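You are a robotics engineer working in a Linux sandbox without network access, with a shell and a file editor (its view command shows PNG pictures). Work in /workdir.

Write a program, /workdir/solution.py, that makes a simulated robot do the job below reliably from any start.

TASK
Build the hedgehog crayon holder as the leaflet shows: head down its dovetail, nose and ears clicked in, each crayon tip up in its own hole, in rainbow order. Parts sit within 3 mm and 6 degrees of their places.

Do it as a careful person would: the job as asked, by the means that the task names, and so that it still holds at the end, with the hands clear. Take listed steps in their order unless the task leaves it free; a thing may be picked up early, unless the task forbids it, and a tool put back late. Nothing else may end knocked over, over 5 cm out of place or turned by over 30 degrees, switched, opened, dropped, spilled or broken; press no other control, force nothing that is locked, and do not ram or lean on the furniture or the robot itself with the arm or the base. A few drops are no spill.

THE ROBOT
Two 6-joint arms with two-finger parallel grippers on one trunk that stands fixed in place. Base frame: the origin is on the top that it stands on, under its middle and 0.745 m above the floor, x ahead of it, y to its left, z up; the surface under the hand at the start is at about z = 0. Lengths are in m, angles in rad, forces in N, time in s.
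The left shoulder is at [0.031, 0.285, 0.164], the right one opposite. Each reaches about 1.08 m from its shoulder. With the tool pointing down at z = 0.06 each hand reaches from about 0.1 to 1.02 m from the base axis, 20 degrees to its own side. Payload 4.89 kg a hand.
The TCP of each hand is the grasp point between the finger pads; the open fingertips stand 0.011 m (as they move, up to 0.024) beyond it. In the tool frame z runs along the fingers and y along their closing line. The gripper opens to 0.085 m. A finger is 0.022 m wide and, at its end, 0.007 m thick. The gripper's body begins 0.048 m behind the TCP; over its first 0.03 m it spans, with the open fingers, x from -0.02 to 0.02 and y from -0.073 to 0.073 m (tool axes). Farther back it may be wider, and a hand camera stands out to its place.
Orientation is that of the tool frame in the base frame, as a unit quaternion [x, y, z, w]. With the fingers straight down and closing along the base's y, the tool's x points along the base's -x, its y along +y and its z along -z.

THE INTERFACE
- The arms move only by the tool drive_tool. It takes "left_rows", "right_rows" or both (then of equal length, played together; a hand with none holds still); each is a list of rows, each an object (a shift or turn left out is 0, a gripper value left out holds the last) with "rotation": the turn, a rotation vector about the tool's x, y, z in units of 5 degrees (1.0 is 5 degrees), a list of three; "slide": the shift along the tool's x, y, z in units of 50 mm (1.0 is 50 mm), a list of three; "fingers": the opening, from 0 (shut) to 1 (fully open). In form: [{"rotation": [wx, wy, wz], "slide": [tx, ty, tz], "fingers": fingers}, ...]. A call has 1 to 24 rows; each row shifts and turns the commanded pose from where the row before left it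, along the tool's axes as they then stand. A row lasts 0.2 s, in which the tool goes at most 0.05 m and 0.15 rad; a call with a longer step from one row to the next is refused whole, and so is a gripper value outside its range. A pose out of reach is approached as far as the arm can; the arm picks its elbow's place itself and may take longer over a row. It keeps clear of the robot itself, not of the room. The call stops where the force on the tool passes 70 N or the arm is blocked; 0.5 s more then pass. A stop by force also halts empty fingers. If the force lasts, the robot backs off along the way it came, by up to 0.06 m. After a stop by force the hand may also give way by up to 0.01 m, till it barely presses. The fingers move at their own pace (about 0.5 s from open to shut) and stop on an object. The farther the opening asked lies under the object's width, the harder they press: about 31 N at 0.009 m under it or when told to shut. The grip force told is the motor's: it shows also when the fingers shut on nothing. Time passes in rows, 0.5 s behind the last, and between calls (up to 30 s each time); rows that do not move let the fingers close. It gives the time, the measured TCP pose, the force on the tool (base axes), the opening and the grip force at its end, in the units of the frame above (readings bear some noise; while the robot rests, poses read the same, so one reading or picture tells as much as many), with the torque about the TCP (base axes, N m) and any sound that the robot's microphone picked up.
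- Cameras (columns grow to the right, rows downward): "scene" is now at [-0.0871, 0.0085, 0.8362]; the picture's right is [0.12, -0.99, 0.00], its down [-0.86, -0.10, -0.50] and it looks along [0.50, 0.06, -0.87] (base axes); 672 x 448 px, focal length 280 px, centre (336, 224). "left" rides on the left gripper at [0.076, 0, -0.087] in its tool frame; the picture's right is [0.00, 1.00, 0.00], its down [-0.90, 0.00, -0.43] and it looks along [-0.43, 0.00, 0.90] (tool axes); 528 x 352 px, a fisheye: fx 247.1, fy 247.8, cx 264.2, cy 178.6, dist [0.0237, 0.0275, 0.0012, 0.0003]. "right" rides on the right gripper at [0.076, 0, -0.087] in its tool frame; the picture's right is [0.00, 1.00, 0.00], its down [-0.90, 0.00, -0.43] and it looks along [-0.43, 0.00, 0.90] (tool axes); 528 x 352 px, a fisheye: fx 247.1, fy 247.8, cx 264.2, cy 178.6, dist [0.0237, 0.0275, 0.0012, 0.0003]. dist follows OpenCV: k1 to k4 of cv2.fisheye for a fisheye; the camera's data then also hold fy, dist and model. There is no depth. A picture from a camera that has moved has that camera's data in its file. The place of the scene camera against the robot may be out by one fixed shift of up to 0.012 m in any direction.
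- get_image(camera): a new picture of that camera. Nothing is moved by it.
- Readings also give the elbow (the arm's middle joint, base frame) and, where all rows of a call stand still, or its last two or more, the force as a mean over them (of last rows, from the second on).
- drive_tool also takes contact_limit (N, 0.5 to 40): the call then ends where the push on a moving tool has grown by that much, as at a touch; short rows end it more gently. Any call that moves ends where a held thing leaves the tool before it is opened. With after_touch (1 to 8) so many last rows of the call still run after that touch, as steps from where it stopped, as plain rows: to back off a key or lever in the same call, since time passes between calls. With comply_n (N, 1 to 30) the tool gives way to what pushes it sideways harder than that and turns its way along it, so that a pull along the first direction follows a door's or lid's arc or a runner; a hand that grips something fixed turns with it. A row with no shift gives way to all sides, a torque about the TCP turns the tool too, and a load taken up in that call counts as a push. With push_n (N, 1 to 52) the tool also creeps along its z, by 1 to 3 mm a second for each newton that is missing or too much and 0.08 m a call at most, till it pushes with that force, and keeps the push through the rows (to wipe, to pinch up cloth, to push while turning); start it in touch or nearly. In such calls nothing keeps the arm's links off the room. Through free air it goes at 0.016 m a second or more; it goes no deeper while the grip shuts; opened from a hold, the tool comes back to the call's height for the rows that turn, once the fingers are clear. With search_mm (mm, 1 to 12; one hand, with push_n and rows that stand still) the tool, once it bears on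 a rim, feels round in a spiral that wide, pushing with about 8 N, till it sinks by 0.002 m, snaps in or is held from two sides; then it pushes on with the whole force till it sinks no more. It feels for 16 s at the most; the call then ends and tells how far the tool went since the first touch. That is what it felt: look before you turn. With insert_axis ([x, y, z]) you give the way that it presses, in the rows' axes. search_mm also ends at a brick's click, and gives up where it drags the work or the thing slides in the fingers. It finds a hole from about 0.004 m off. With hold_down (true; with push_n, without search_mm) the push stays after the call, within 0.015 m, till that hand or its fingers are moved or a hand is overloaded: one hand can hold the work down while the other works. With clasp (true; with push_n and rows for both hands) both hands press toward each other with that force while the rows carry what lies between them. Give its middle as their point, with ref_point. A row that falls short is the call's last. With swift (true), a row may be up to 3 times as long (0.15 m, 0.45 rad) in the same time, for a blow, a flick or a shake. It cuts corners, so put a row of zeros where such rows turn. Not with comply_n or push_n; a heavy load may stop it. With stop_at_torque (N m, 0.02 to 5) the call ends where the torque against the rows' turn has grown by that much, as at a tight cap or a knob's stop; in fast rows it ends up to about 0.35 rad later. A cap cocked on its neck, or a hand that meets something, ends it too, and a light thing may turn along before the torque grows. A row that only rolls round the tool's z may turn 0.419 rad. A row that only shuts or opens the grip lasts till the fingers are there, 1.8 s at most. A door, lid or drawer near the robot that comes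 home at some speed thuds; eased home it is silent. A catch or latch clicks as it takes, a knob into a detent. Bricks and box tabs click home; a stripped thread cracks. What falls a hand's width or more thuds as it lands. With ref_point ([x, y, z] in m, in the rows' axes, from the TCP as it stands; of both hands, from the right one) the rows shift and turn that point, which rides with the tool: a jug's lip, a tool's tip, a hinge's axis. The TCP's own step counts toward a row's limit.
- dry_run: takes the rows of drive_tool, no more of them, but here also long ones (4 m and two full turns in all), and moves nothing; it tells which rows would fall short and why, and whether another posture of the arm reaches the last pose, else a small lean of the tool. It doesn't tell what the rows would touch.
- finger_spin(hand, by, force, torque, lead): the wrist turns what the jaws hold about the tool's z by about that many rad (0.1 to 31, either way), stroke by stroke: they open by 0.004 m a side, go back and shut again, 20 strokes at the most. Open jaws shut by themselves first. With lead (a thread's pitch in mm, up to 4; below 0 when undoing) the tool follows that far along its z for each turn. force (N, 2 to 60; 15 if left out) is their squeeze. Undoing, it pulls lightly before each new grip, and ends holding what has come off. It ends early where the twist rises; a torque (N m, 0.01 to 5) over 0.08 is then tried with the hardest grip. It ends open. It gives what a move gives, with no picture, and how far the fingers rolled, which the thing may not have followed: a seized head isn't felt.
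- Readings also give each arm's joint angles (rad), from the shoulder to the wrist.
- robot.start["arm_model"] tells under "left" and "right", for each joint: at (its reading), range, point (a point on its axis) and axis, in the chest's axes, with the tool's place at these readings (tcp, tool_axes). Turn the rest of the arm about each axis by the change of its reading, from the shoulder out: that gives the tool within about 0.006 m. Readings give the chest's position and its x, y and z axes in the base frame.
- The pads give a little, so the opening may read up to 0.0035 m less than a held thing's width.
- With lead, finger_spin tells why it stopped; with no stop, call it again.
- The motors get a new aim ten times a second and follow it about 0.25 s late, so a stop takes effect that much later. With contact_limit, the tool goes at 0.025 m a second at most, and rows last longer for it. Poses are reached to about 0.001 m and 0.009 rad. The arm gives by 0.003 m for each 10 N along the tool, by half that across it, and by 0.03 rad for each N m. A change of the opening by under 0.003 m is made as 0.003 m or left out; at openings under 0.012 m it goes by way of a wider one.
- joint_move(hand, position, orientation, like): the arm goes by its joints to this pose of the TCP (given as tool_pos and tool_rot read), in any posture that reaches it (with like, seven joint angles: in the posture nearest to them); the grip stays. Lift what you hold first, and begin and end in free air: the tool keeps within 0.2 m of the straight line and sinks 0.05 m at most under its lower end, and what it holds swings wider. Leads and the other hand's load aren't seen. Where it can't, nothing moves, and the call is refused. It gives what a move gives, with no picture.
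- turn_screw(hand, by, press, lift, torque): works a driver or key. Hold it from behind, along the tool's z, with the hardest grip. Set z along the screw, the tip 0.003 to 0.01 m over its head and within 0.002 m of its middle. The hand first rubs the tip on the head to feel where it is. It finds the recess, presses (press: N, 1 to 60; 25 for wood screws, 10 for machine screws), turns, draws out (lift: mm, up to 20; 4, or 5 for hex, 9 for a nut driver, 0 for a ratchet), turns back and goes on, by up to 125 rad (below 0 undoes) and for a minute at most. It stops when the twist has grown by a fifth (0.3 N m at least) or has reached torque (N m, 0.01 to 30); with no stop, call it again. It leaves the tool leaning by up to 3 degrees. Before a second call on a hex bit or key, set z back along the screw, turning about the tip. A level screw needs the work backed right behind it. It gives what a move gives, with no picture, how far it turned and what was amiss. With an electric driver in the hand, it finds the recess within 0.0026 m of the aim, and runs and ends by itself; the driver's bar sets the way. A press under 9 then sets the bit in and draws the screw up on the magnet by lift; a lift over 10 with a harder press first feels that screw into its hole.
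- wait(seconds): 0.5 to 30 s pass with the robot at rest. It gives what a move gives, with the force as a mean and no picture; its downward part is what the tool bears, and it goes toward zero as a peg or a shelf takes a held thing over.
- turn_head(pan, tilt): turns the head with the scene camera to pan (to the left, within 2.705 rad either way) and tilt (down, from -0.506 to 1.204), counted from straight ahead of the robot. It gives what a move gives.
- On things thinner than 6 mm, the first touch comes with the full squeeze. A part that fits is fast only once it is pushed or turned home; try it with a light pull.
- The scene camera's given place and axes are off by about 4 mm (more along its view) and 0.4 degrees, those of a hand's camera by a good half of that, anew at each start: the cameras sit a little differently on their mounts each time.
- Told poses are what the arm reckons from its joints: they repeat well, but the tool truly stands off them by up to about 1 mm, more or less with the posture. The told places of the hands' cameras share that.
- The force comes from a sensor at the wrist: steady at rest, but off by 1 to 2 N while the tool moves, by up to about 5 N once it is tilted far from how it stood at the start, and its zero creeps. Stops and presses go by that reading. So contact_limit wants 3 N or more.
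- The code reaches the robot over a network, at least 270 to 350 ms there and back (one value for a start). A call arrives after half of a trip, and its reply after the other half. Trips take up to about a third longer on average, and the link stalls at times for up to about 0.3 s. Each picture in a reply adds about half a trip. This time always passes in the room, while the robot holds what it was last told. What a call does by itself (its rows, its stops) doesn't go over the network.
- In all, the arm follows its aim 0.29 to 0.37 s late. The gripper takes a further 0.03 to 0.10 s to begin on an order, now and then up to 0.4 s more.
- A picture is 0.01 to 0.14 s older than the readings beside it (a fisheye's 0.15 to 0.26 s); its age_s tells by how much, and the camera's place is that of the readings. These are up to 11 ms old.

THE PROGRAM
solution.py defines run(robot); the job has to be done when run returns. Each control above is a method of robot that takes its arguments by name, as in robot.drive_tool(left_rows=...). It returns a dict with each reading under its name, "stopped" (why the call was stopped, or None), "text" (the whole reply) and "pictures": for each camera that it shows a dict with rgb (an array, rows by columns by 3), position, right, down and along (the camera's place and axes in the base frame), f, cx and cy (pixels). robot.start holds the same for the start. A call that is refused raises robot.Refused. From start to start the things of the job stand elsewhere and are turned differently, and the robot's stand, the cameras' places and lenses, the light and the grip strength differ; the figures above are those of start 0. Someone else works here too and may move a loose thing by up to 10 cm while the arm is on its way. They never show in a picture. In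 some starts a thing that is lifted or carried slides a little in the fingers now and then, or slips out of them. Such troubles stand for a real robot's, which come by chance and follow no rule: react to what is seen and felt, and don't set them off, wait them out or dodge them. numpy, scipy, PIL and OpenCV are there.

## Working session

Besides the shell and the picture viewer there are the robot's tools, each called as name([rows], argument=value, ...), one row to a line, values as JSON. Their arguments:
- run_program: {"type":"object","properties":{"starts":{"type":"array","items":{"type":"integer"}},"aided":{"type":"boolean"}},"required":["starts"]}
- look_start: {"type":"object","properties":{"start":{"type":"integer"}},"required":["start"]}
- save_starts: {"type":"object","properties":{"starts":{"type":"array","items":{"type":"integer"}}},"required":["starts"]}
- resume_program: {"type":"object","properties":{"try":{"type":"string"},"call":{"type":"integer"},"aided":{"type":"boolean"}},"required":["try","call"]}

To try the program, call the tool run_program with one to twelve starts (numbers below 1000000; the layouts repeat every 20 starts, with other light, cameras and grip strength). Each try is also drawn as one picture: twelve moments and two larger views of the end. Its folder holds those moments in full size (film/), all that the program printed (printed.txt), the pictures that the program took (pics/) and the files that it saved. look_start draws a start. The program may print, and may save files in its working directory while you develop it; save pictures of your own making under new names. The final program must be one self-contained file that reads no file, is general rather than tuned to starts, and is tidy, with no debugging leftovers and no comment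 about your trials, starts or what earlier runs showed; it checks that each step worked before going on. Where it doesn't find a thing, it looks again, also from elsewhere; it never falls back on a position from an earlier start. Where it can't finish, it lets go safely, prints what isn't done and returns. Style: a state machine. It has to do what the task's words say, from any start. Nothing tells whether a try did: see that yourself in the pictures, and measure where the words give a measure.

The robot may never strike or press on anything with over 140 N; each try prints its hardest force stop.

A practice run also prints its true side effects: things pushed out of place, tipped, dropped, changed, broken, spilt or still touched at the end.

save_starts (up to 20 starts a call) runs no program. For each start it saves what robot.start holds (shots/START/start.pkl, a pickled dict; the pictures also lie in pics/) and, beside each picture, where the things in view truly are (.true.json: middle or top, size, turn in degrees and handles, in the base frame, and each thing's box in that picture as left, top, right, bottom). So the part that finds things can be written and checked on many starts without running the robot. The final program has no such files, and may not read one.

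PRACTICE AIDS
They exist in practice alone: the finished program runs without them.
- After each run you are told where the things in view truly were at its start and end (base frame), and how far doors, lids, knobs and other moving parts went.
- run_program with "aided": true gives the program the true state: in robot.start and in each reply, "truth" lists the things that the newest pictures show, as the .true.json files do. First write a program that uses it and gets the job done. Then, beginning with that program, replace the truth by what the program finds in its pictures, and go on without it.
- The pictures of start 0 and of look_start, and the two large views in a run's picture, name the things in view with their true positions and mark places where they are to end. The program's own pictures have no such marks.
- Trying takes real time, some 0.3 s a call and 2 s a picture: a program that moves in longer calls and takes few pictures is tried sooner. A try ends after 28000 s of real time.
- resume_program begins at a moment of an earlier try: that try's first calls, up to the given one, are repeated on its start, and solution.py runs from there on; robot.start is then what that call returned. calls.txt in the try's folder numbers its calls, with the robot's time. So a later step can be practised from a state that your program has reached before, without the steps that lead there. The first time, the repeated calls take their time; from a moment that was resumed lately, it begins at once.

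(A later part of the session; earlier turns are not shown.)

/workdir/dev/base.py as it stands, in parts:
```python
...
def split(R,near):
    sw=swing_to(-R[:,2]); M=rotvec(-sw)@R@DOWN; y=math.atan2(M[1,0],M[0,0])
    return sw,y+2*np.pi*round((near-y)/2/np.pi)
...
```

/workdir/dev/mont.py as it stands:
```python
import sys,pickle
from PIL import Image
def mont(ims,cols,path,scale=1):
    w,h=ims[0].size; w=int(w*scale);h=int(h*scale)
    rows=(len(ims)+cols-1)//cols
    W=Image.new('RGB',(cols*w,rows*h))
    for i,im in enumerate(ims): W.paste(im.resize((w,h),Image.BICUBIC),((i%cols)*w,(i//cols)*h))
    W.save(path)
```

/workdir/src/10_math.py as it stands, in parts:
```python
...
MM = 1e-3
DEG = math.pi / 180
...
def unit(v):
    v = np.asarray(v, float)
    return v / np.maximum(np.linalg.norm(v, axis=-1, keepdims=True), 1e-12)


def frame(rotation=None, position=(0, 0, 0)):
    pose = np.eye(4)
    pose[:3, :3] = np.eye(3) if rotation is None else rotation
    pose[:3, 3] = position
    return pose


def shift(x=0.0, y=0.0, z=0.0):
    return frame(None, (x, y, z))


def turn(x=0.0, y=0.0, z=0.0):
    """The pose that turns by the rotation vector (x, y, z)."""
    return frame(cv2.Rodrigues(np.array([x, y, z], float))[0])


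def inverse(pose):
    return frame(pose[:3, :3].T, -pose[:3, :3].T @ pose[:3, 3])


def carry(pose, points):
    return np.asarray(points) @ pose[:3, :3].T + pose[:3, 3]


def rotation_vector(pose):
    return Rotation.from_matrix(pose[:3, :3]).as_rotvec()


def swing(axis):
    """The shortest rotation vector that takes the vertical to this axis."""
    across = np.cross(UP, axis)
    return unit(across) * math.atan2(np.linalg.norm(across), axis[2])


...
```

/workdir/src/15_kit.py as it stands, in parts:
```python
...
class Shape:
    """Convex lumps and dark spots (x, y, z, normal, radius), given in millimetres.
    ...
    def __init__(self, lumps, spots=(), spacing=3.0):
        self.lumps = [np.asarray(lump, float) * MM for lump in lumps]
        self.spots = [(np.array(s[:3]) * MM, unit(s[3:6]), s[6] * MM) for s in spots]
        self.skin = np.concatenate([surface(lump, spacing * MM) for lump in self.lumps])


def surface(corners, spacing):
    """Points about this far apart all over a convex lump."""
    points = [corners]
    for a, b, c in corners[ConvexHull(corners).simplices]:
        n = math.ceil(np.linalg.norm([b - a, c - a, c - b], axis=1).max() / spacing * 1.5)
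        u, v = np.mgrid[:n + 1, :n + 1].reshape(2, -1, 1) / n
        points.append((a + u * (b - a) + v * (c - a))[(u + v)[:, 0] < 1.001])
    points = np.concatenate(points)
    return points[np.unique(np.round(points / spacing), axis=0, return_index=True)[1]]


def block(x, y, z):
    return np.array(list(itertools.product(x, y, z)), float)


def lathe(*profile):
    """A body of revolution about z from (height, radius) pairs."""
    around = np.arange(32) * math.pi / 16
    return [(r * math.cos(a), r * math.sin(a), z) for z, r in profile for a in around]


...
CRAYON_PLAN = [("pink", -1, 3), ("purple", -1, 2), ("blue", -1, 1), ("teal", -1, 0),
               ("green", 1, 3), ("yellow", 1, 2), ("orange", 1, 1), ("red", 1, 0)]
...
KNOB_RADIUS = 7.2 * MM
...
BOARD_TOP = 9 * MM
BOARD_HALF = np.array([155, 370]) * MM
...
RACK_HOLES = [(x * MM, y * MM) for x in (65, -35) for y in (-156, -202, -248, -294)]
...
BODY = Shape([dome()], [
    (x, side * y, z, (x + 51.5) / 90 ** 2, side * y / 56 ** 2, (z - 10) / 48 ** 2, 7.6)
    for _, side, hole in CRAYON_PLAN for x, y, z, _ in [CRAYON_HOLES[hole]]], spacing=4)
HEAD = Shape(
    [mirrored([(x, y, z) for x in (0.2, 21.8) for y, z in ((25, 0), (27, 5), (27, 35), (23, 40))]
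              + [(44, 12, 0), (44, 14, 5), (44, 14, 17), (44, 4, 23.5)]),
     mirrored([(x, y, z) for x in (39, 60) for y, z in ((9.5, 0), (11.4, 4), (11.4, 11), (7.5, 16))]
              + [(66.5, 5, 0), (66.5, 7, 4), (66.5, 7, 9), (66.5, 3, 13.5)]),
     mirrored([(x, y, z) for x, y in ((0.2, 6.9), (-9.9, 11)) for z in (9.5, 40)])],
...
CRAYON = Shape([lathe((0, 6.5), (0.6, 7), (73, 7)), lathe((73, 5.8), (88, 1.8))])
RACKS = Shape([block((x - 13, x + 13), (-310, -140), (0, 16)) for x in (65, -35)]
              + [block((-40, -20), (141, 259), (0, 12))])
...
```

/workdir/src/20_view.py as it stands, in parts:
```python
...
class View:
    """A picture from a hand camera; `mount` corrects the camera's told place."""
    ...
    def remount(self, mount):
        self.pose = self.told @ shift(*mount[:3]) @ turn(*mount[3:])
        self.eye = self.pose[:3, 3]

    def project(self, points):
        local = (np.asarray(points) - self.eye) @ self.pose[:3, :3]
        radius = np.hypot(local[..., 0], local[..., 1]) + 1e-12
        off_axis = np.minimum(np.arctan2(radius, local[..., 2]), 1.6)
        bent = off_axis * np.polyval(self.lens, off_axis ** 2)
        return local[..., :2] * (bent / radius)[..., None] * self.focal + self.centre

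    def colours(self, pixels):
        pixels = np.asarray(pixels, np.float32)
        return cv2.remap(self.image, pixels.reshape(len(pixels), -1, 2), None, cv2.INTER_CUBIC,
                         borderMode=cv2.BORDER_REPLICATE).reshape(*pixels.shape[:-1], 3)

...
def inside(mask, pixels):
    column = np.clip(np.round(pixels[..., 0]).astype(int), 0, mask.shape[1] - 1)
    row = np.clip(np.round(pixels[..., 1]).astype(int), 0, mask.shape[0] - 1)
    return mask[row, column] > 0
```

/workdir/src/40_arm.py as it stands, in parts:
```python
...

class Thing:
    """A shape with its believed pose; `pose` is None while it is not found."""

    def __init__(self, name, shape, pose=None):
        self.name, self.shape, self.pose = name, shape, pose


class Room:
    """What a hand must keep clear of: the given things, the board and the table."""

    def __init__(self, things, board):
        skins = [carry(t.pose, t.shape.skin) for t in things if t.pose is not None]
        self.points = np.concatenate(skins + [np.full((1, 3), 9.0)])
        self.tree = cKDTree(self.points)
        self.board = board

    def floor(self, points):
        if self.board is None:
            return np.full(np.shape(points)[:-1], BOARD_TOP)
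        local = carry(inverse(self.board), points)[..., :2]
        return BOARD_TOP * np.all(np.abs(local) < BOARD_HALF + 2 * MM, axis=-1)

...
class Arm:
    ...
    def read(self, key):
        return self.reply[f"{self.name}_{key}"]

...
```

```bash
cd /workdir && cat > src/30_find.py <<'EOF'


# ---------------------------------------------------------------- searching the pictures

class Chart:
    """A level grid onto which views are redrawn, so that they can be searched together."""

    CELL = 1.25 * MM

    def __init__(self, views, middle, half, hiding=()):
        self.low = np.asarray(middle)[:2] - half
        self.grid = self.low + self.CELL * np.moveaxis(
            np.indices(np.ceil(2 * np.broadcast_to(half, 2) / self.CELL).astype(int)), 0, -1)
        self.views = [(view, view.mask(hiding)) for view in views]

    def layer(self, height, measure):
        """A measure of the colours at this height; near and steep views count most."""
        points = np.dstack([self.grid, np.broadcast_to(height, self.grid.shape[:2])])
        total, weights = 0.0, 0.5
        for view, mask in self.views:
            pixels = view.project(points)
            ray = points - view.eye
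            weight = inside(mask, pixels) * ray[..., 2] ** 2 / np.sum(ray ** 2, axis=-1) ** 2
            total += weight * measure(view.colours(pixels))
            weights += weight
        return (total / weights).astype(np.float32)

    def search(self, probes, yaws, allowed=True):
        """The score and level pose at which the probes (layer, x, y) have their highest mean."""
        best = (-np.inf, None)
        for yaw in yaws:
            offsets = carry(turn(z=yaw), [(x, y, 0) for _, x, y in probes]) / self.CELL
            total = sum(slid(layer, *offset[:2]) for (layer, _, _), offset in zip(probes, offsets))
            total = np.where(allowed, total / len(probes), -np.inf)
            cell = np.unravel_index(total.argmax(), total.shape)
            if total[cell] > best[0]:
                best = (float(total[cell]), shift(*self.grid[cell]) @ turn(z=yaw))
        return best


def slid(layer, rows, columns):
    return cv2.warpAffine(layer, np.array([[1.0, 0, -columns], [0, 1.0, -rows]]), layer.shape[::-1],
                          flags=cv2.INTER_NEAREST)


def coolness(colours):
    """High on the mat and on paper, low on wood."""
    blurred = cv2.GaussianBlur(colours, (0, 0), 1.5)
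    return np.clip((blurred[..., 2] + 5) / (blurred[..., 0] + 5), 0.6, 1.0) - 0.8


def darkness(radius, channels):
    """A measure of how much darker a disc is than nearly all of the ring around it."""
    cells = radius / Chart.CELL

    def measure(colours):
        grey = np.maximum(colours @ np.float32(channels), 0) + 8
        core, soft = (cv2.GaussianBlur(grey, (0, 0), cells * share) for share in (0.4, 0.25))
        ring = np.sort([slid(soft, 1.7 * cells * math.cos(a), 1.7 * cells * math.sin(a))
                        for a in np.arange(8) * math.pi / 4], axis=0)[1]
        return np.clip(1 - core / ring, 0, 0.5)
    return measure


def search_board(chart):
    cool = chart.layer(BOARD_TOP / 2, coolness)
    probes = []
    for layer, half in ((cool, BOARD_HALF - 4 * MM), (-cool, BOARD_HALF + 4 * MM)):
        for along, side in itertools.product(np.linspace(-0.9, 0.9, 7), (1, -1)):
            probes += [(layer, *(half * (along, side))), (layer, *(half * (side, along)))]
    return chart.search(probes, np.arange(-10, 11) * DEG)


def search_leaflet(chart, board):
    """The leaflet's foot is a pale edge on the table beyond the board."""
    cool = chart.layer(0.0, coolness)
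    probes = [(sign * cool, sign * 4 * MM, y * MM) for y in range(-200, 201, 40) for sign in (1, -1)]
    probes += [(-cool, 6 * MM, side * y * MM) for y in (216, 230, 250) for side in (1, -1)]
    beyond = (chart.grid - board[:2, 3]) @ board[:2, 0] - BOARD_HALF[0]
    return chart.search(probes, np.arange(-10, 11) * DEG, (beyond > 0.005) & (beyond < 0.15))


def search_spots(chart, spots, floor):
    layers, probes = {}, []
    for (x, y, z), _, radius in spots:
        level = (round(z / (4 * MM)), radius)
        if level not in layers:
            layers[level] = chart.layer(floor + z, darkness(radius, (1, 0, 0)))
        probes.append((layers[level], x, y))
    return chart.search(probes, np.arange(0, 360, 3) * DEG)


def search_knobs(chart, room):
    """Places of dark knobs on the floor, the likeliest first."""
    height = room.floor(np.dstack([chart.grid, chart.grid[..., :1]])) + KNOB_RADIUS
    layer = chart.layer(cv2.GaussianBlur(height, (0, 0), 8), darkness(KNOB_RADIUS, (0, 0.5, 0.5)))
    layer = cv2.GaussianBlur(layer, (0, 0), 1.5)
    peaks = np.argwhere((layer == cv2.dilate(layer, np.ones((13, 13), np.uint8))) & (layer > 0.12))
    return [np.r_[chart.grid[i, j], height[i, j], layer[i, j]] for i, j in sorted(peaks, key=lambda p: -layer[tuple(p)])]
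EOF
cat > dev/h.py <<'EOF'
import sys,pickle,glob,time,os
for f in sorted(glob.glob('/workdir/src/*.py')): exec(compile(open(f).read(),f,'exec'))
sys.path.insert(0,'/workdir/dev')
from mont import mont
from PIL import Image
np.set_printoptions(suppress=True,linewidth=170,precision=2)
RUNS={int(d.split('start')[1]):d for d in glob.glob('/workdir/runs/01[34]_start*')}
def mkview(e,mount=np.zeros(6)):
    s=e['state'];h=e['hand']
    tool=frame(Rotation.from_quat(s[h+'_tool_rot']).as_matrix(),s[h+'_tool_pos'])
    v=View(e['pic'],mount,tool,min(s[h+'_width'],.085)); v.tag=e['tag']; v.hand=h; v.truth=e['truth']; return v
def load(s):
    return [mkview(e) for e in pickle.load(open(RUNS[s]+'/log.pkl','rb'))]
def truths(V):
    T={}
    for v in V:
        for t in v.truth: T[(t['name'],tuple(np.round(t['centre'],2)))]=t
    T=list(T.values()); get=lambda k:[t for t in T if k in t['name']]
    c=np.array(get('pink')[0]['centre']); o={}
    o['board']=shift(c[0]-.065,c[1]+.156,.009)
    b=get('body')[0]; o['body']=shift(*b['centre'][:2],.009)@turn(z=(b['yaw']+180)*DEG)@shift(.0705)
    h=get('head')[0]; o['head']=shift(*h['centre'][:2],.009)@turn(z=(h['yaw']+180)*DEG)@shift(-.028)
    o['leaflet']=get('leaflet')[0]; o['pegs']=get(' ear')+get('nose'); o['crayons']=get('crayon')
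    return o
def err(a,b):
    d=inverse(b)@a; return np.r_[d[:3,3]/MM,rotation_vector(d)[2]/DEG].round(1)
EOF
cat > dev/t2.py <<'EOF'
exec(open('/workdir/dev/h.py').read())
for s in sorted(RUNS):
    V=load(s); S=V[:8]; T=truths(S); t0=time.time()
    ch=Chart(S,(.38,0),np.array([.27,.56]))
    sb,board=search_board(ch); board=shift(z=.009)@board
    sl,leaf=search_leaflet(ch,board)
    s1,body=search_spots(ch,BODY.spots,.009); body=shift(z=.009)@body
    s2,head=search_spots(ch,HEAD.spots,.009); head=shift(z=.009)@head
    L=T['leaflet']
    print(s,'board %.2f'%sb,err(board,T['board']),'leaf %.2f'%sl,err(leaf,shift(*L['centre'][:2])@turn(z=(L['yaw']+90)*DEG)),'body %.2f'%s1,err(body,T['body']),'head %.2f'%s2,err(head,T['head']))
    things=[Thing('r',RACKS,board),Thing('b',BODY,body),Thing('h',HEAD,head)]+[Thing('c',CRAYON,board@shift(*h)) for h in RACK_HOLES]+[Thing('l',Shape([[(x,y,z) for y in(-210,210) for x,z in((0,0),(20,0),(150,265))]],spacing=30),leaf)]
    ch=Chart(S,(.38,0),np.array([.27,.56]),things)
    K=search_knobs(ch,Room([],board))
    print('   ',' '.join('%.2f%s'%(k[3],next(('*' for p in T['pegs'] if np.hypot(*(k[:2]-p['centre'][:2]))<.012),'(%.2f,%.2f)'%tuple(k[:2]))) for k in K[:8]),'t=%.1f'%(time.time()-t0))
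EOF
python dev/t2.py
```

```text
0 board 0.12 [-3.7  0.   0.   0. ] leaf 0.14 [-99.3  -2.    0.    0. ] body 0.45 [-0.2  5.   0.   0. ] head 0.37 [ 1.4 -1.2  0.   0. ]
    0.46* 0.36* 0.33* 0.30(0.15,0.32) 0.22(0.39,0.09) 0.18(0.33,0.16) 0.18(0.42,0.14) 0.14(0.27,0.47) t=5.0
3 board 0.13 [-3.7  1.2  0.   0. ] leaf 0.13 [-96.5  -0.3   0.    0. ] body 0.42 [-0.3  3.7  0.   0. ] head 0.32 [-1.6 -2.7  0.   0. ]
    0.47* 0.44* 0.43* 0.21(0.50,-0.43) 0.15(0.22,0.52) 0.14(0.13,0.40) 0.13(0.26,-0.51) 0.12(0.58,0.50) t=5.0
6 board 0.16 [-1.2  0.   0.   0. ] leaf 0.16 [-98.7   2.2   0.    0. ] body 0.46 [-0.2  2.5  0.   0. ] head 0.38 [ 0.1 -3.   0.   1. ]
    0.45* 0.33* 0.32* 0.24(0.15,0.32) 0.22(0.55,-0.47) 0.20(0.43,0.17) 0.20(0.57,0.50) 0.18(0.33,0.15) t=4.8
8 board 0.12 [-1.3  1.2  0.   0. ] leaf 0.16 [-97.    0.8   0.    0. ] body 0.48 [1.2 5.  0.  3. ] head 0.41 [-1.  -1.2  0.   0. ]
    0.47* 0.45* 0.28(0.34,0.23) 0.27(0.33,0.29) 0.24(0.50,-0.38) 0.23(0.58,-0.15) 0.20(0.36,0.28) 0.19(0.57,0.50) t=5.0
9 board 0.12 [-1.2  1.2  0.   0. ] leaf 0.14 [-96.5  -0.8   0.    0. ] body 0.47 [1.  1.2 0.  0. ] head 0.39 [-2.2 -0.1  0.   2. ]
    0.47* 0.44* 0.37* 0.32(0.15,0.32) 0.24(0.55,-0.47) 0.19(0.42,0.15) 0.15(0.28,0.47) t=5.6
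11 board 0.16 [-1.3 -1.3  0.   0. ] leaf 0.15 [-97.6   0.2   0.    0. ] body 0.48 [1.  1.3 0.  0. ] head 0.33 [-0.9 -2.5  0.   1. ]
    0.46* 0.42* 0.36* 0.20(0.50,-0.43) 0.14(0.13,0.40) 0.13(0.26,0.18) t=5.4
14 board 0.14 [ 0.  -1.3  0.   0. ] leaf 0.15 [-94.8   0.2   0.    0. ] body 0.48 [-2.8 -1.3  0.   0. ] head 0.27 [ 2.3  0.8  0.  -3. ]
    0.43* 0.43* 0.32* 0.22(0.50,-0.43) 0.16(0.43,-0.06) 0.15(0.13,0.40) 0.14(0.28,0.20) 0.13(0.23,0.52) t=5.4
16 board 0.10 [-2.5 -1.3  0.   0. ] leaf 0.12 [-96.   -0.2   0.    0. ] body 0.48 [-1.5  3.7  0.   0. ] head 0.42 [ 1.6 -2.8  0.   1. ]
    0.45* 0.44* 0.34* 0.20(0.50,-0.43) 0.20(0.58,0.50) 0.15(0.22,0.52) 0.13(0.13,0.40) t=5.5
17 board 0.13 [ 0.  -1.3  0.   0. ] leaf 0.15 [-94.5  -1.1   0.    0. ] body 0.46 [-2.8  0.   0.   0. ] head 0.39 [-0.   1.3  0.   0. ]
    0.46* 0.36* 0.29(0.15,0.32) 0.26(0.58,-0.51) 0.22(0.55,-0.48) 0.21* 0.16(0.28,0.47) 0.15(0.58,-0.29) t=5.6
18 board 0.11 [-2.5 -0.   0.   0. ] leaf 0.14 [-98.  -1.   0.   1.] body 0.44 [-2.8  3.7  0.   0. ] head 0.27 [ 1.7 -1.9  0.  -1. ]
    0.47* 0.36* 0.33* 0.29(0.57,0.50) 0.22(0.50,-0.43) 0.17(0.22,0.52) 0.16(0.44,0.12) 0.16(0.28,0.20) t=5.4
19 board 0.08 [0.  2.5 0.  0. ] leaf 0.10 [-95.6   2.8   0.    0. ] body 0.49 [ 4.7 -1.3  0.   0. ] head 0.47 [-1.6 -3.   0.  -1. ]
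    0.39* 0.38* 0.30* 0.23(0.63,0.55) 0.20(0.30,0.03) 0.19(0.28,0.05) 0.19(0.23,0.38) 0.15(0.13,-0.40) t=5.1/workdir/src/30_find.py:61: RuntimeWarning: divide by zero encountered in divide
  return np.clip(1 - core / ring, 0, 0.5)
```

```bash
cd /workdir && cat > dev/t3.py <<'EOF'
exec(open('/workdir/dev/h.py').read())
s=8
V=load(s); S=V[:8]; T=truths(S); board=T['board']
print([(p['name'],p['centre']) for p in T['pegs']])
things=[Thing('r',RACKS,board),Thing('b',BODY,T['body']),Thing('h',HEAD,T['head'])]+[Thing('c',CRAYON,board@shift(*h)) for h in RACK_HOLES]
ims=[]
for v in [S[i] for i in (2,3,4,5,6,7)]:
    m=v.mask(things)[...,None]
    ims.append(Image.fromarray(np.uint8(v.image*(m*1.0+(1-m)*.6)+(1-m)*np.array([0,90,0]))))
mont(ims,2,'/workdir/v/a.png',1.3)
EOF
python dev/t3.py
```

```text
[('hedgehog ear', [0.398, 0.163, 0.016]), ('hedgehog ear', [0.448, 0.144, 0.016]), ('hedgehog nose', [0.316, 0.335, 0.016])]
```

View /workdir/v/a.png

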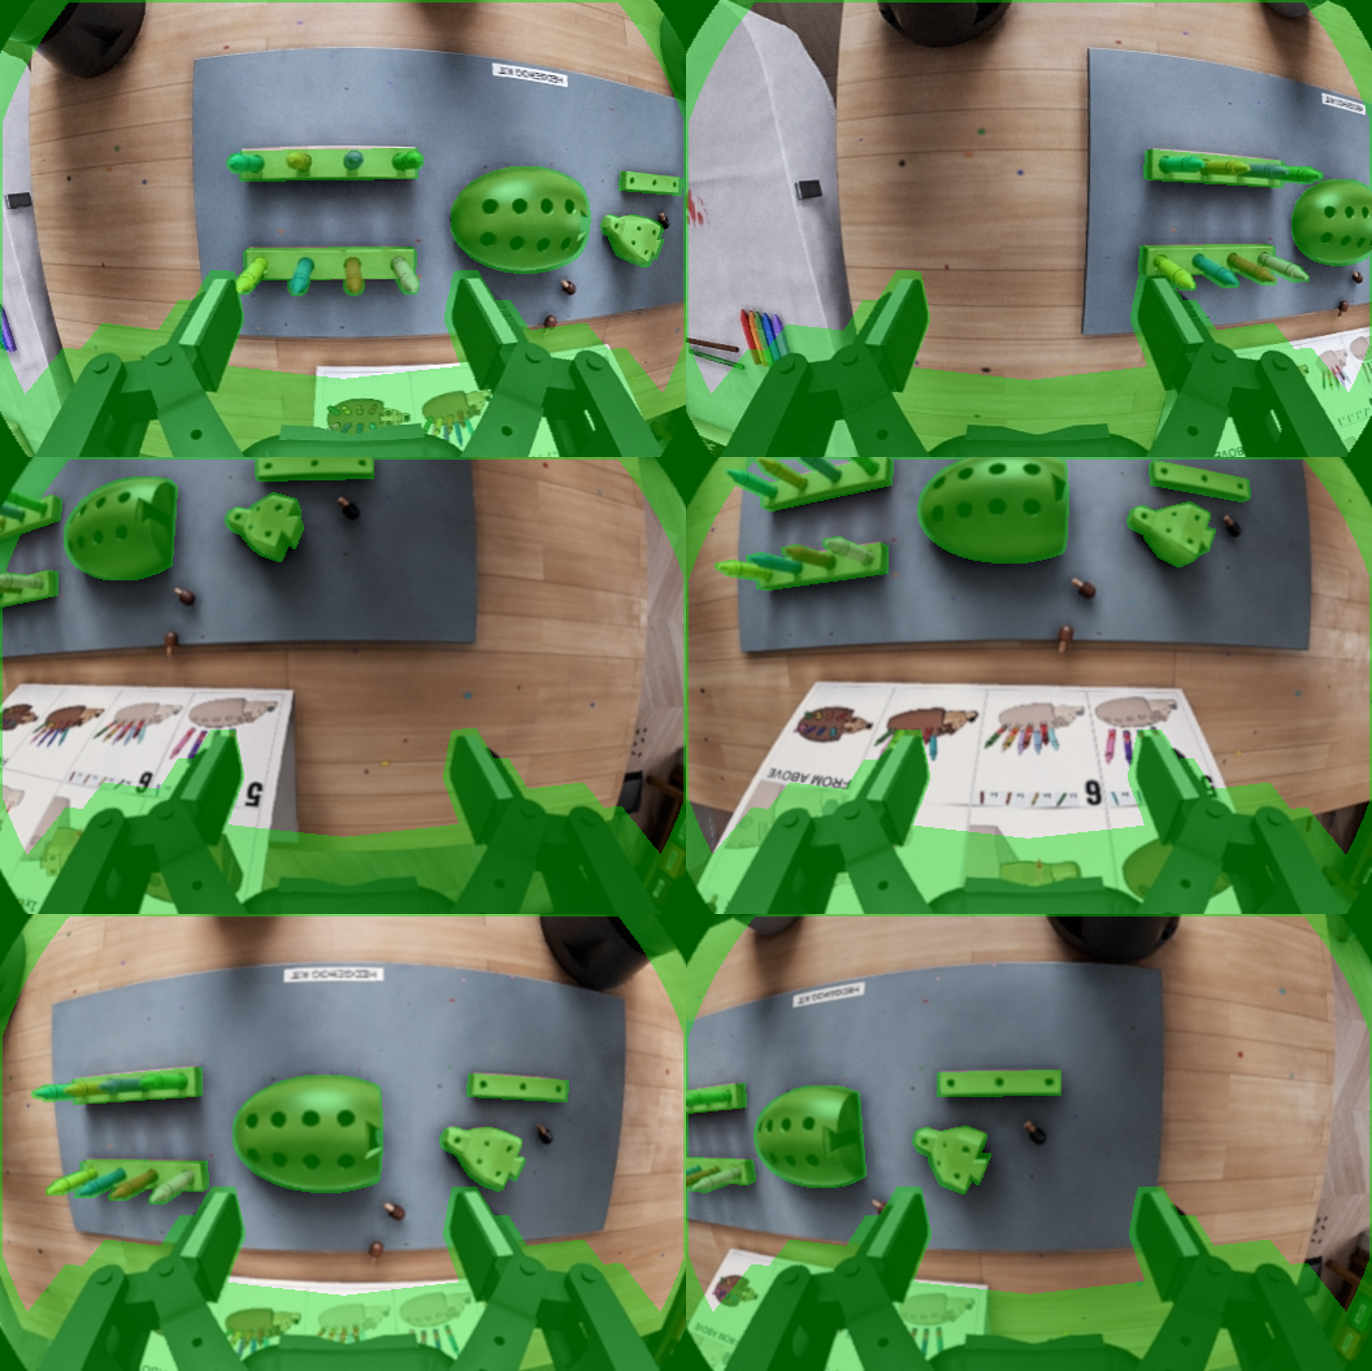

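```bash
cd /workdir && python - <<'EOF'
import re
s=open('src/30_find.py').read()
s=s.replace('''def darkness(radius, channels):
    """A measure of how much darker a disc is than nearly all of the ring around it."""''','''def darkness(radius, powers):
    """A measure of how much darker a disc is than nearly all of the ring around it.

    The powers of red, green and blue say what counts as dark.
    """''')
s=s.replace('''        grey = np.maximum(colours @ np.float32(channels), 0) + 8
        core, soft = (cv2.GaussianBlur(grey, (0, 0), cells * share) for share in (0.4, 0.25))''','''        grey = np.exp(np.log(np.maximum(colours, 0) + 10) @ np.float32(powers))
        core, soft = (cv2.GaussianBlur(grey, (0, 0), cells * share) for share in (0.5, 0.25))''')
s=s.replace("return np.clip(1 - core / ring, 0, 0.5)","return np.clip(1 - core / (ring + 1e-3), 0, 0.5)")
s=s.replace("darkness(KNOB_RADIUS, (0, 0.5, 0.5))","darkness(KNOB_RADIUS, (-0.7, 0.5, 1.2))")
open('src/30_find.py','w').write(s)
EOF
cat > src/32_fit.py <<'EOF'


# ---------------------------------------------------------------- fitting shapes to pictures

def outline(view, thing, step):
    """Points of the thing on its outline in this view, their pixels and the outline's normals."""
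    eye = carry(inverse(thing.pose), view.eye)
    axes = turn(*swing(unit(thing.shape.middle - eye)))[:3, :3]

    def flat(points):
        local = (points - eye) @ axes
        return local[:, :2] / np.maximum(local[:, 2:], 1e-3) * view.focal[0]

    rings = [lump[cv2.convexHull(flat(lump).astype(np.float32), returnPoints=False).ravel()]
             for lump in thing.shape.lumps]
    rings = [np.r_[ring, ring[:1]] for ring in rings]
    pairs = []
    for ring in rings:
        length = np.r_[0, np.cumsum(np.linalg.norm(np.diff(flat(ring), axis=0), axis=1))]
        at = np.arange(step / 2, length[-1], max(step, length[-1] / 150))
        pair = np.array([np.array([np.interp(at + nudge, length, c) for c in ring.T]).T
                         for nudge in (0, -0.4, 0.4)])
        for other in rings:
            if other is not ring:
                corners = flat(other)
                outward = unit(np.diff(corners, axis=0))[:, ::-1] * (1, -1)
                beyond = np.sum((flat(pair[0])[:, None] - corners[:-1]) * outward, axis=-1)
                pair = pair[:, beyond.max(axis=1) > 1]
        pairs.append(pair)
    pairs = np.concatenate(pairs, axis=1)
    pixels = view.project(carry(thing.pose, pairs))
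    return pairs[0], pixels[0], unit(pixels[2] - pixels[1])[:, ::-1] * (1, -1)


def nearest_edges(view, pixels, normals, span):
    """How far along each normal the clearest edge lies, and how clear it is (0 to 1)."""
    steps = np.arange(-span - 1, span + 1.01, 0.25)
    lines = pixels[:, None] + normals[:, None] * steps[:, None]
    sideways = normals[:, None, ::-1] * (0.7, -0.7)
    profile = sum(view.colours(lines + k * sideways) for k in (-1, 0, 1)) / 3
    slope = np.linalg.norm(profile[:, 6:] - profile[:, :-6], axis=-1)
    slope /= np.linalg.norm(profile.mean(axis=1), axis=-1)[:, None] + 40
    steps, rows = steps[3:-3], np.arange(len(pixels))
    peak = np.argmax(slope * np.exp(-0.5 * (steps / span) ** 2), axis=1)
    for _ in range(3):
        peak = np.clip(peak, 1, len(steps) - 2)
        before, top, after = (slope[rows, peak + k] for k in (-1, 0, 1))
        summit = steps[peak] + 0.125 * np.clip((before - after) / np.minimum(before - 2 * top + after, -1e-9), -2, 2)
        peak += (after > top).astype(int) - (before > top)
    return summit, np.minimum(top / 0.2, 1)


def spot_centre(view, pose, spot, span, free):
    """The pixel of a dark spot's middle, or None where it is not plainly seen."""
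    centre, normal, radius = spot
    sight = unit(carry(inverse(pose), view.eye) - centre)
    facing = normal if normal.any() else sight
    circle = carry(turn(*swing(facing)), lathe((0, radius)))
    middle = view.project(carry(pose, centre))
    rim = view.project(carry(pose, centre + circle)) - middle
    if facing @ sight < 0.7 or not inside(free, middle + 1.5 * rim).all():
        return None
    red = view.image[..., 0]
    size = np.linalg.norm(rim, axis=1)
    around = np.round(middle).astype(int) + np.mgrid[-span:span + 1, -span:span + 1].reshape(2, -1).T
    core, ring = (view.colours(around[:, None] + share * rim[::4])[..., 0] for share in (0.5, 1.6))
    darker = 1 - (core.mean(axis=1) + 10) / (np.sort(ring, axis=1)[:, 1] + 10)
    middle = around[darker.argmax()].astype(float)
    shares = np.linspace(0, 1.8, 37)
    for _ in range(3):
        profile = view.colours(middle + rim[:, None] * shares[:, None])[..., 0]
        level = (np.quantile(profile[:, :12], 0.3) + profile[:, 24:].max(axis=1, keepdims=True)) / 2
        index = np.argmax(profile[:, 8:] > level, axis=1) + 8
        low, high = (profile[np.arange(len(rim)), index + k] for k in (-1, 0))
        reach = (shares[index] - 0.05 * np.clip((high - level[:, 0]) / (high - low + 1e-6), 0, 1)) * size
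        design = np.c_[unit(rim), size]
        weight = np.ones(len(rim))
        for _ in range(3):
            solution = np.linalg.lstsq(design * weight[:, None], reach * weight, rcond=None)[0]
            misfit = np.abs(design @ solution - reach)
            weight = 1 / np.hypot(1, misfit / 0.3)
        middle += np.clip(solution[:2], -2, 2)
    plain = darker.max() > 0.3 and 0.65 < solution[2] < 1.35 and np.median(misfit) < 0.2 + 0.03 * size.mean()
    return middle if plain else None


def fit(thing, views, leeway, others=(), spans=(6, 4, 2, 2), mount=None):
    """Moves the thing until its outline and spots match the views; returns the share that do.

    `leeway` is the likely error of its pose: mm along and degrees about its own axes. With
    `mount`, the views' common camera mount is corrected too, in place.
    """
    sigma = np.r_[np.multiply(leeway, [MM] * 3 + [DEG] * 3), [3 * MM] * 3, [0.5 * DEG] * 3]
    moving = np.flatnonzero(np.r_[leeway, [mount is not None] * 6])
    middle = shift(*thing.shape.middle)
    start, state = thing.pose @ middle, np.zeros(12)
    masks = [view.mask([other for other in others if other is not thing and other.hides(thing, view)])
             for view in views]

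    def place(values):
        state[moving] = values * sigma[moving]
        thing.pose = start @ shift(*state[:3]) @ turn(*state[3:6]) @ inverse(middle)
        if mount is not None:
            mount[:] = state[6:]
            for view in views:
                view.remount(mount)

    def misfits(values, sightings):
        place(values)
        return np.concatenate(
            [weights * np.sum((view.project(carry(thing.pose, points)) - pixels) * normals, axis=1)
             for view, points, pixels, normals, weights in sightings] + [0.3 * values])

    values, support = np.zeros(len(moving)), []
    for span in spans:
        sightings, support, spots = [], [], []
        for view, free in zip(views, masks):
            points, pixels, normals = outline(view, thing, 1.5)
            shown = inside(free, pixels)
            if shown.sum() < 10:
                continue
            points, pixels, normals = points[shown], pixels[shown], normals[shown]
            offsets, clarity = nearest_edges(view, pixels, normals, span)
            support.append(clarity * np.exp(-0.5 * offsets ** 2))
            weight = 0.1 if thing.shape.spots else 0.6
            sightings.append((view, points, pixels + normals * offsets[:, None], normals, weight * clarity))
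            for spot in thing.spots:
                pixel = spot_centre(view, thing.pose, spot, span, free)
                if pixel is not None:
                    spots.append((view, spot, pixel))
                    sightings.append((view, spot[0], pixel, np.eye(2), 1.0))
        if not sightings:
            return 0.0
        values = least_squares(misfits, values, args=(sightings,), loss="soft_l1",
                               f_scale=span / 8, max_nfev=6).x
        place(values)
    fit.spots = spots
    return float(np.concatenate(support).mean())
EOF
python - <<'EOF'
s=open('/workdir/src/40_arm.py').read()
a=s.index('class Thing:'); b=s.index('class Room:')
s=s[:a]+s[b:]
open('/workdir/src/40_arm.py','w').write(s)
s=open('/workdir/src/15_kit.py').read()
s=s.replace('''        self.skin = np.concatenate([surface(lump, spacing * MM) for lump in self.lumps])
''','''        self.skin = np.concatenate([surface(lump, spacing * MM) for lump in self.lumps])
        self.middle = (self.skin.min(axis=0) + self.skin.max(axis=0)) / 2


class Thing:
    """A shape with its believed pose; `pose` is None while it is not found."""

    def __init__(self, name, shape, pose=None):
        self.name, self.shape, self.pose = name, shape, pose
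        self.spots = list(shape.spots)

    @property
    def middle(self):
        return carry(self.pose, self.shape.middle)

    def hides(self, other, view):
        """Whether it may stand in front of the other thing in this view."""
        if self.pose is None:
            return False
        sight = unit(other.middle - view.eye)
        return (self.middle - other.middle) @ sight < 0
''')
open('/workdir/src/15_kit.py','w').write(s)
EOF
cat > dev/t4.py <<'EOF'
exec(open('/workdir/dev/h.py').read())
M={}
for s in sorted(RUNS):
    V=load(s); T=truths(V[:8]); t0=time.time(); out=[]
    for h in ('right','left'):
        B=[v for v in V if v.tag=='body' and v.hand==h]
        body=Thing('b',BODY,T['body']@shift(.003,.002)); m=np.zeros(6)
        sup=fit(body,B,(10,10,0,0,0,5),mount=m,spans=(10,6,3,2)); M[s,h]=m
        r=np.array([v.project(carry(body.pose,sp[0]))-p for v,sp,p in fit.spots])
        print(s,h,'%.2f'%sup,len(fit.spots),'rms',r.std(0),err(body.pose,T['body']),'mount',m[:3]/MM,m[3:]/DEG,'t=%.1f'%(time.time()-t0)); M[s,h,'body']=body.pose
pickle.dump(M,open('/workdir/dev/mounts.pkl','wb'))
EOF
python dev/t4.py
```

```text
0 right 0.66 29 rms [0.23 0.27] [0.7 0.8 0.  0.1] mount [-2.16  4.61 -7.7 ] [ 0.08 -0.04 -0.18] t=0.3
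0 left 0.75 29 rms [0.26 0.28] [ 0.6 -0.4  0.  -0.1] mount [ 0.28  1.52 -2.48] [-0.36  0.17  0.03] t=0.7
3 right 0.62 29 rms [0.18 0.5 ] [1.  0.2 0.  0.2] mount [-3.96  0.79 -2.51] [-0.23  0.2  -0.07] t=0.3
3 left 0.60 28 rms [0.15 0.15] [0.7 0.6 0.  0.1] mount [1.91 1.88 2.37] [-0.03  0.14 -0.05] t=0.6
6 right 0.73 28 rms [0.2  0.41] [ 1.6  0.3  0.  -0.1] mount [-0.2   0.74 -6.2 ] [-0.05  0.07 -0.07] t=0.3
6 left 0.72 29 rms [0.22 0.25] [0.8 0.7 0.  0.3] mount [-1.52  1.76 -2.61] [-0.07  0.45 -0.22] t=0.6
8 right 0.76 27 rms [0.38 0.44] [ 0.1 -0.3  0.  -0.3] mount [-1.86  1.67 -1.18] [0.25 0.2  0.35] t=0.3
8 left 0.69 27 rms [0.2  0.27] [0.3 0.8 0.  0.2] mount [-0.99  1.07 -2.44] [ 0.16  0.1  -0.02] t=0.6
9 right 0.70 28 rms [0.17 0.16] [1.5 0.2 0.  0. ] mount [-2.5   1.84 -1.81] [0.2  0.01 0.04] t=0.3
9 left 0.65 29 rms [0.15 0.21] [0.7 0.9 0.  0.2] mount [-0.86  0.05 -0.6 ] [-0.05  0.19 -0.24] t=0.6
11 right 0.68 29 rms [0.15 0.26] [1.  0.6 0.  0. ] mount [-0.99 -0.29 -3.45] [ 0.01  0.29 -0.13] t=0.3
11 left 0.61 29 rms [0.19 0.28] [ 1.4 -0.5  0.  -0.1] mount [ 1.11  1.48 -4.83] [-0.42  0.37  0.21] t=0.6
14 right 0.68 28 rms [0.23 0.36] [ 0.3  0.2  0.  -0.3] mount [-0.83  3.29 -4.91] [0.38 0.12 0.11] t=0.3
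14 left 0.69 28 rms [0.25 0.22] [ 1.  -0.8  0.  -0.1] mount [ 2.38  0.24 -0.84] [0.12 0.09 0.24] t=0.6
16 right 0.62 29 rms [0.11 0.2 ] [ 0.8 -0.1  0.   0. ] mount [-0.4   0.3  -3.62] [-0.21  0.31 -0.02] t=0.3
16 left 0.71 29 rms [0.15 0.26] [ 1.5 -0.   0.  -0. ] mount [-0.51  0.32  0.7 ] [-0.37  0.29 -0.03] t=0.6
17 right 0.70 28 rms [0.26 0.37] [ 1.2  0.3  0.  -0.1] mount [0.97 0.76 1.12] [0.13 0.1  0.  ] t=0.3
17 left 0.66 28 rms [0.2  0.18] [ 0.2 -0.6  0.  -0. ] mount [-0.88 -0.86  1.83] [0.01 0.27 0.  ] t=0.6
18 right 0.69 28 rms [0.17 0.34] [ 0.9 -0.6  0.  -0.1] mount [ 1.88  1.52 -2.25] [ 0.13 -0.09  0.08] t=0.3
18 left 0.72 28 rms [0.22 0.28] [ 1.4  0.1  0.  -0. ] mount [0.43 2.95 4.45] [-0.09  0.28 -0.15] t=0.6
19 right 0.75 28 rms [0.21 0.36] [ 0.7  1.1  0.  -0.1] mount [-3.07 -0.51 -2.63] [ 0.21 -0.03  0.11] t=0.3
19 left 0.72 28 rms [0.27 0.23] [1.2 0.1 0.  0.1] mount [-2.02 -0.96 -1.56] [ 0.05  0.04 -0.1 ] t=0.6
```

```bash
cd /workdir && cat > dev/t5.py <<'EOF'
exec(open('/workdir/dev/h.py').read())
from scipy.sparse import lil_matrix
M=pickle.load(open('/workdir/dev/mounts.pkl','rb'))
sets=[]
for s in sorted(RUNS):
    V=load(s); T=truths(V[:8])
    for h in ('right','left'):
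        B=[v for v in V if v.tag=='body' and v.hand==h]
        for v in B: v.remount(M[s,h])
        body=Thing('b',BODY,M[s,h,'body']); fit(body,B,(3,3,0,0,0,2),spans=(2,))
        idx=lambda sp:[i for i,q in enumerate(BODY.spots) if q is sp][0]
        sets.append((s,h,B,body.pose,[(B.index(v),idx(sp),p) for v,sp,p in fit.spots]))
P0=np.array([sp[0] for sp in BODY.spots])
def holes(d): return P0+np.array([d.reshape(4,3)[h]*(1,sd,1) for _,sd,h in CRAYON_PLAN])*MM
def res(x,det=False):
    P=holes(x[:12]); out=[]; D=[]
    for k,(s,h,B,pose,obs) in enumerate(sets):
        y=x[12+9*k:21+9*k]; m=np.r_[y[:3]*MM,y[3:6]*DEG]
        W=carry(pose@shift(y[6]*MM,y[7]*MM)@turn(z=y[8]*DEG),P)
        U=[]
        for v in B: v.remount(m); U.append(v.project(W))
        r=np.array([U[i][j]-p for i,j,p in obs]); D+=[(h,i,j,*q) for (i,j,_),q in zip(obs,r)]
        out+=[r.ravel(),y[:3]/3*.25,y[3:6]/.3*.25]
    if det: return D
    return np.concatenate(out+[[x[0:12:3].sum()]])
x0=np.r_[np.zeros(12),np.concatenate([np.r_[M[s,h][:3]/MM,M[s,h][3:]/DEG,0,0,0] for s,h,*_ in sets])]
print(res(x0).std())
r=least_squares(res,x0,loss='soft_l1',f_scale=.3,max_nfev=12); x=r.x
print(r.fun.std(),x[:12].reshape(4,3)); Y=x[12:].reshape(-1,9); print(Y[0::2].mean(0),Y[1::2].mean(0),Y.std(0))
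D=res(x,True)
for h in('right','left'):
    for i in range(5):
        a=np.array([d[3:] for d in D if d[0]==h and d[1]==i]); print(h,i,len(a),a.mean(0),a.std(0))
for j in range(8):
    a=np.array([d[3:] for d in D if d[2]==j]); print(j,len(a),a.std(0),end=' | ')
EOF
time python dev/t5.py
```

```text
0.25402693600682996
0.2103417177214049 [[-0.46 -0.17 -0.48]
 [-0.11 -0.19 -0.44]
 [ 0.21 -0.15 -0.42]
 [ 0.36 -0.13 -0.42]]
[-0.78  1.37 -1.34  0.2  -0.04 -0.01  0.07  0.05  0.  ] [ 0.33  0.57  1.3  -0.1   0.08 -0.02  0.06  0.02 -0.01] [1.56 1.34 2.76 0.21 0.13 0.04 0.02 0.17 0.13]
right 0 37 [0.03 0.26] [0.18 0.32]
right 1 66 [-0.04 -0.03] [0.16 0.19]
right 2 66 [ 0.05 -0.03] [0.16 0.16]
right 3 66 [0.02 0.1 ] [0.2  0.18]
right 4 76 [-0.04 -0.13] [0.17 0.19]
left 0 40 [-0.03 -0.16] [0.22 0.25]
left 1 66 [0.02 0.05] [0.17 0.17]
left 2 66 [-0.09  0.03] [0.16 0.17]
left 3 76 [ 0.05 -0.15] [0.18 0.21]
left 4 66 [0.05 0.18] [0.22 0.25]
0 20 [0.18 0.1 ] | 1 88 [0.22 0.24] | 2 88 [0.19 0.27] | 3 88 [0.19 0.23] | 4 11 [0.13 0.36] | 5 110 [0.17 0.24] | 6 110 [0.18 0.23] | 7 110 [0.18 0.23] | 
real	0m11.239s
user	0m11.986s
sys	0m0.332s
```

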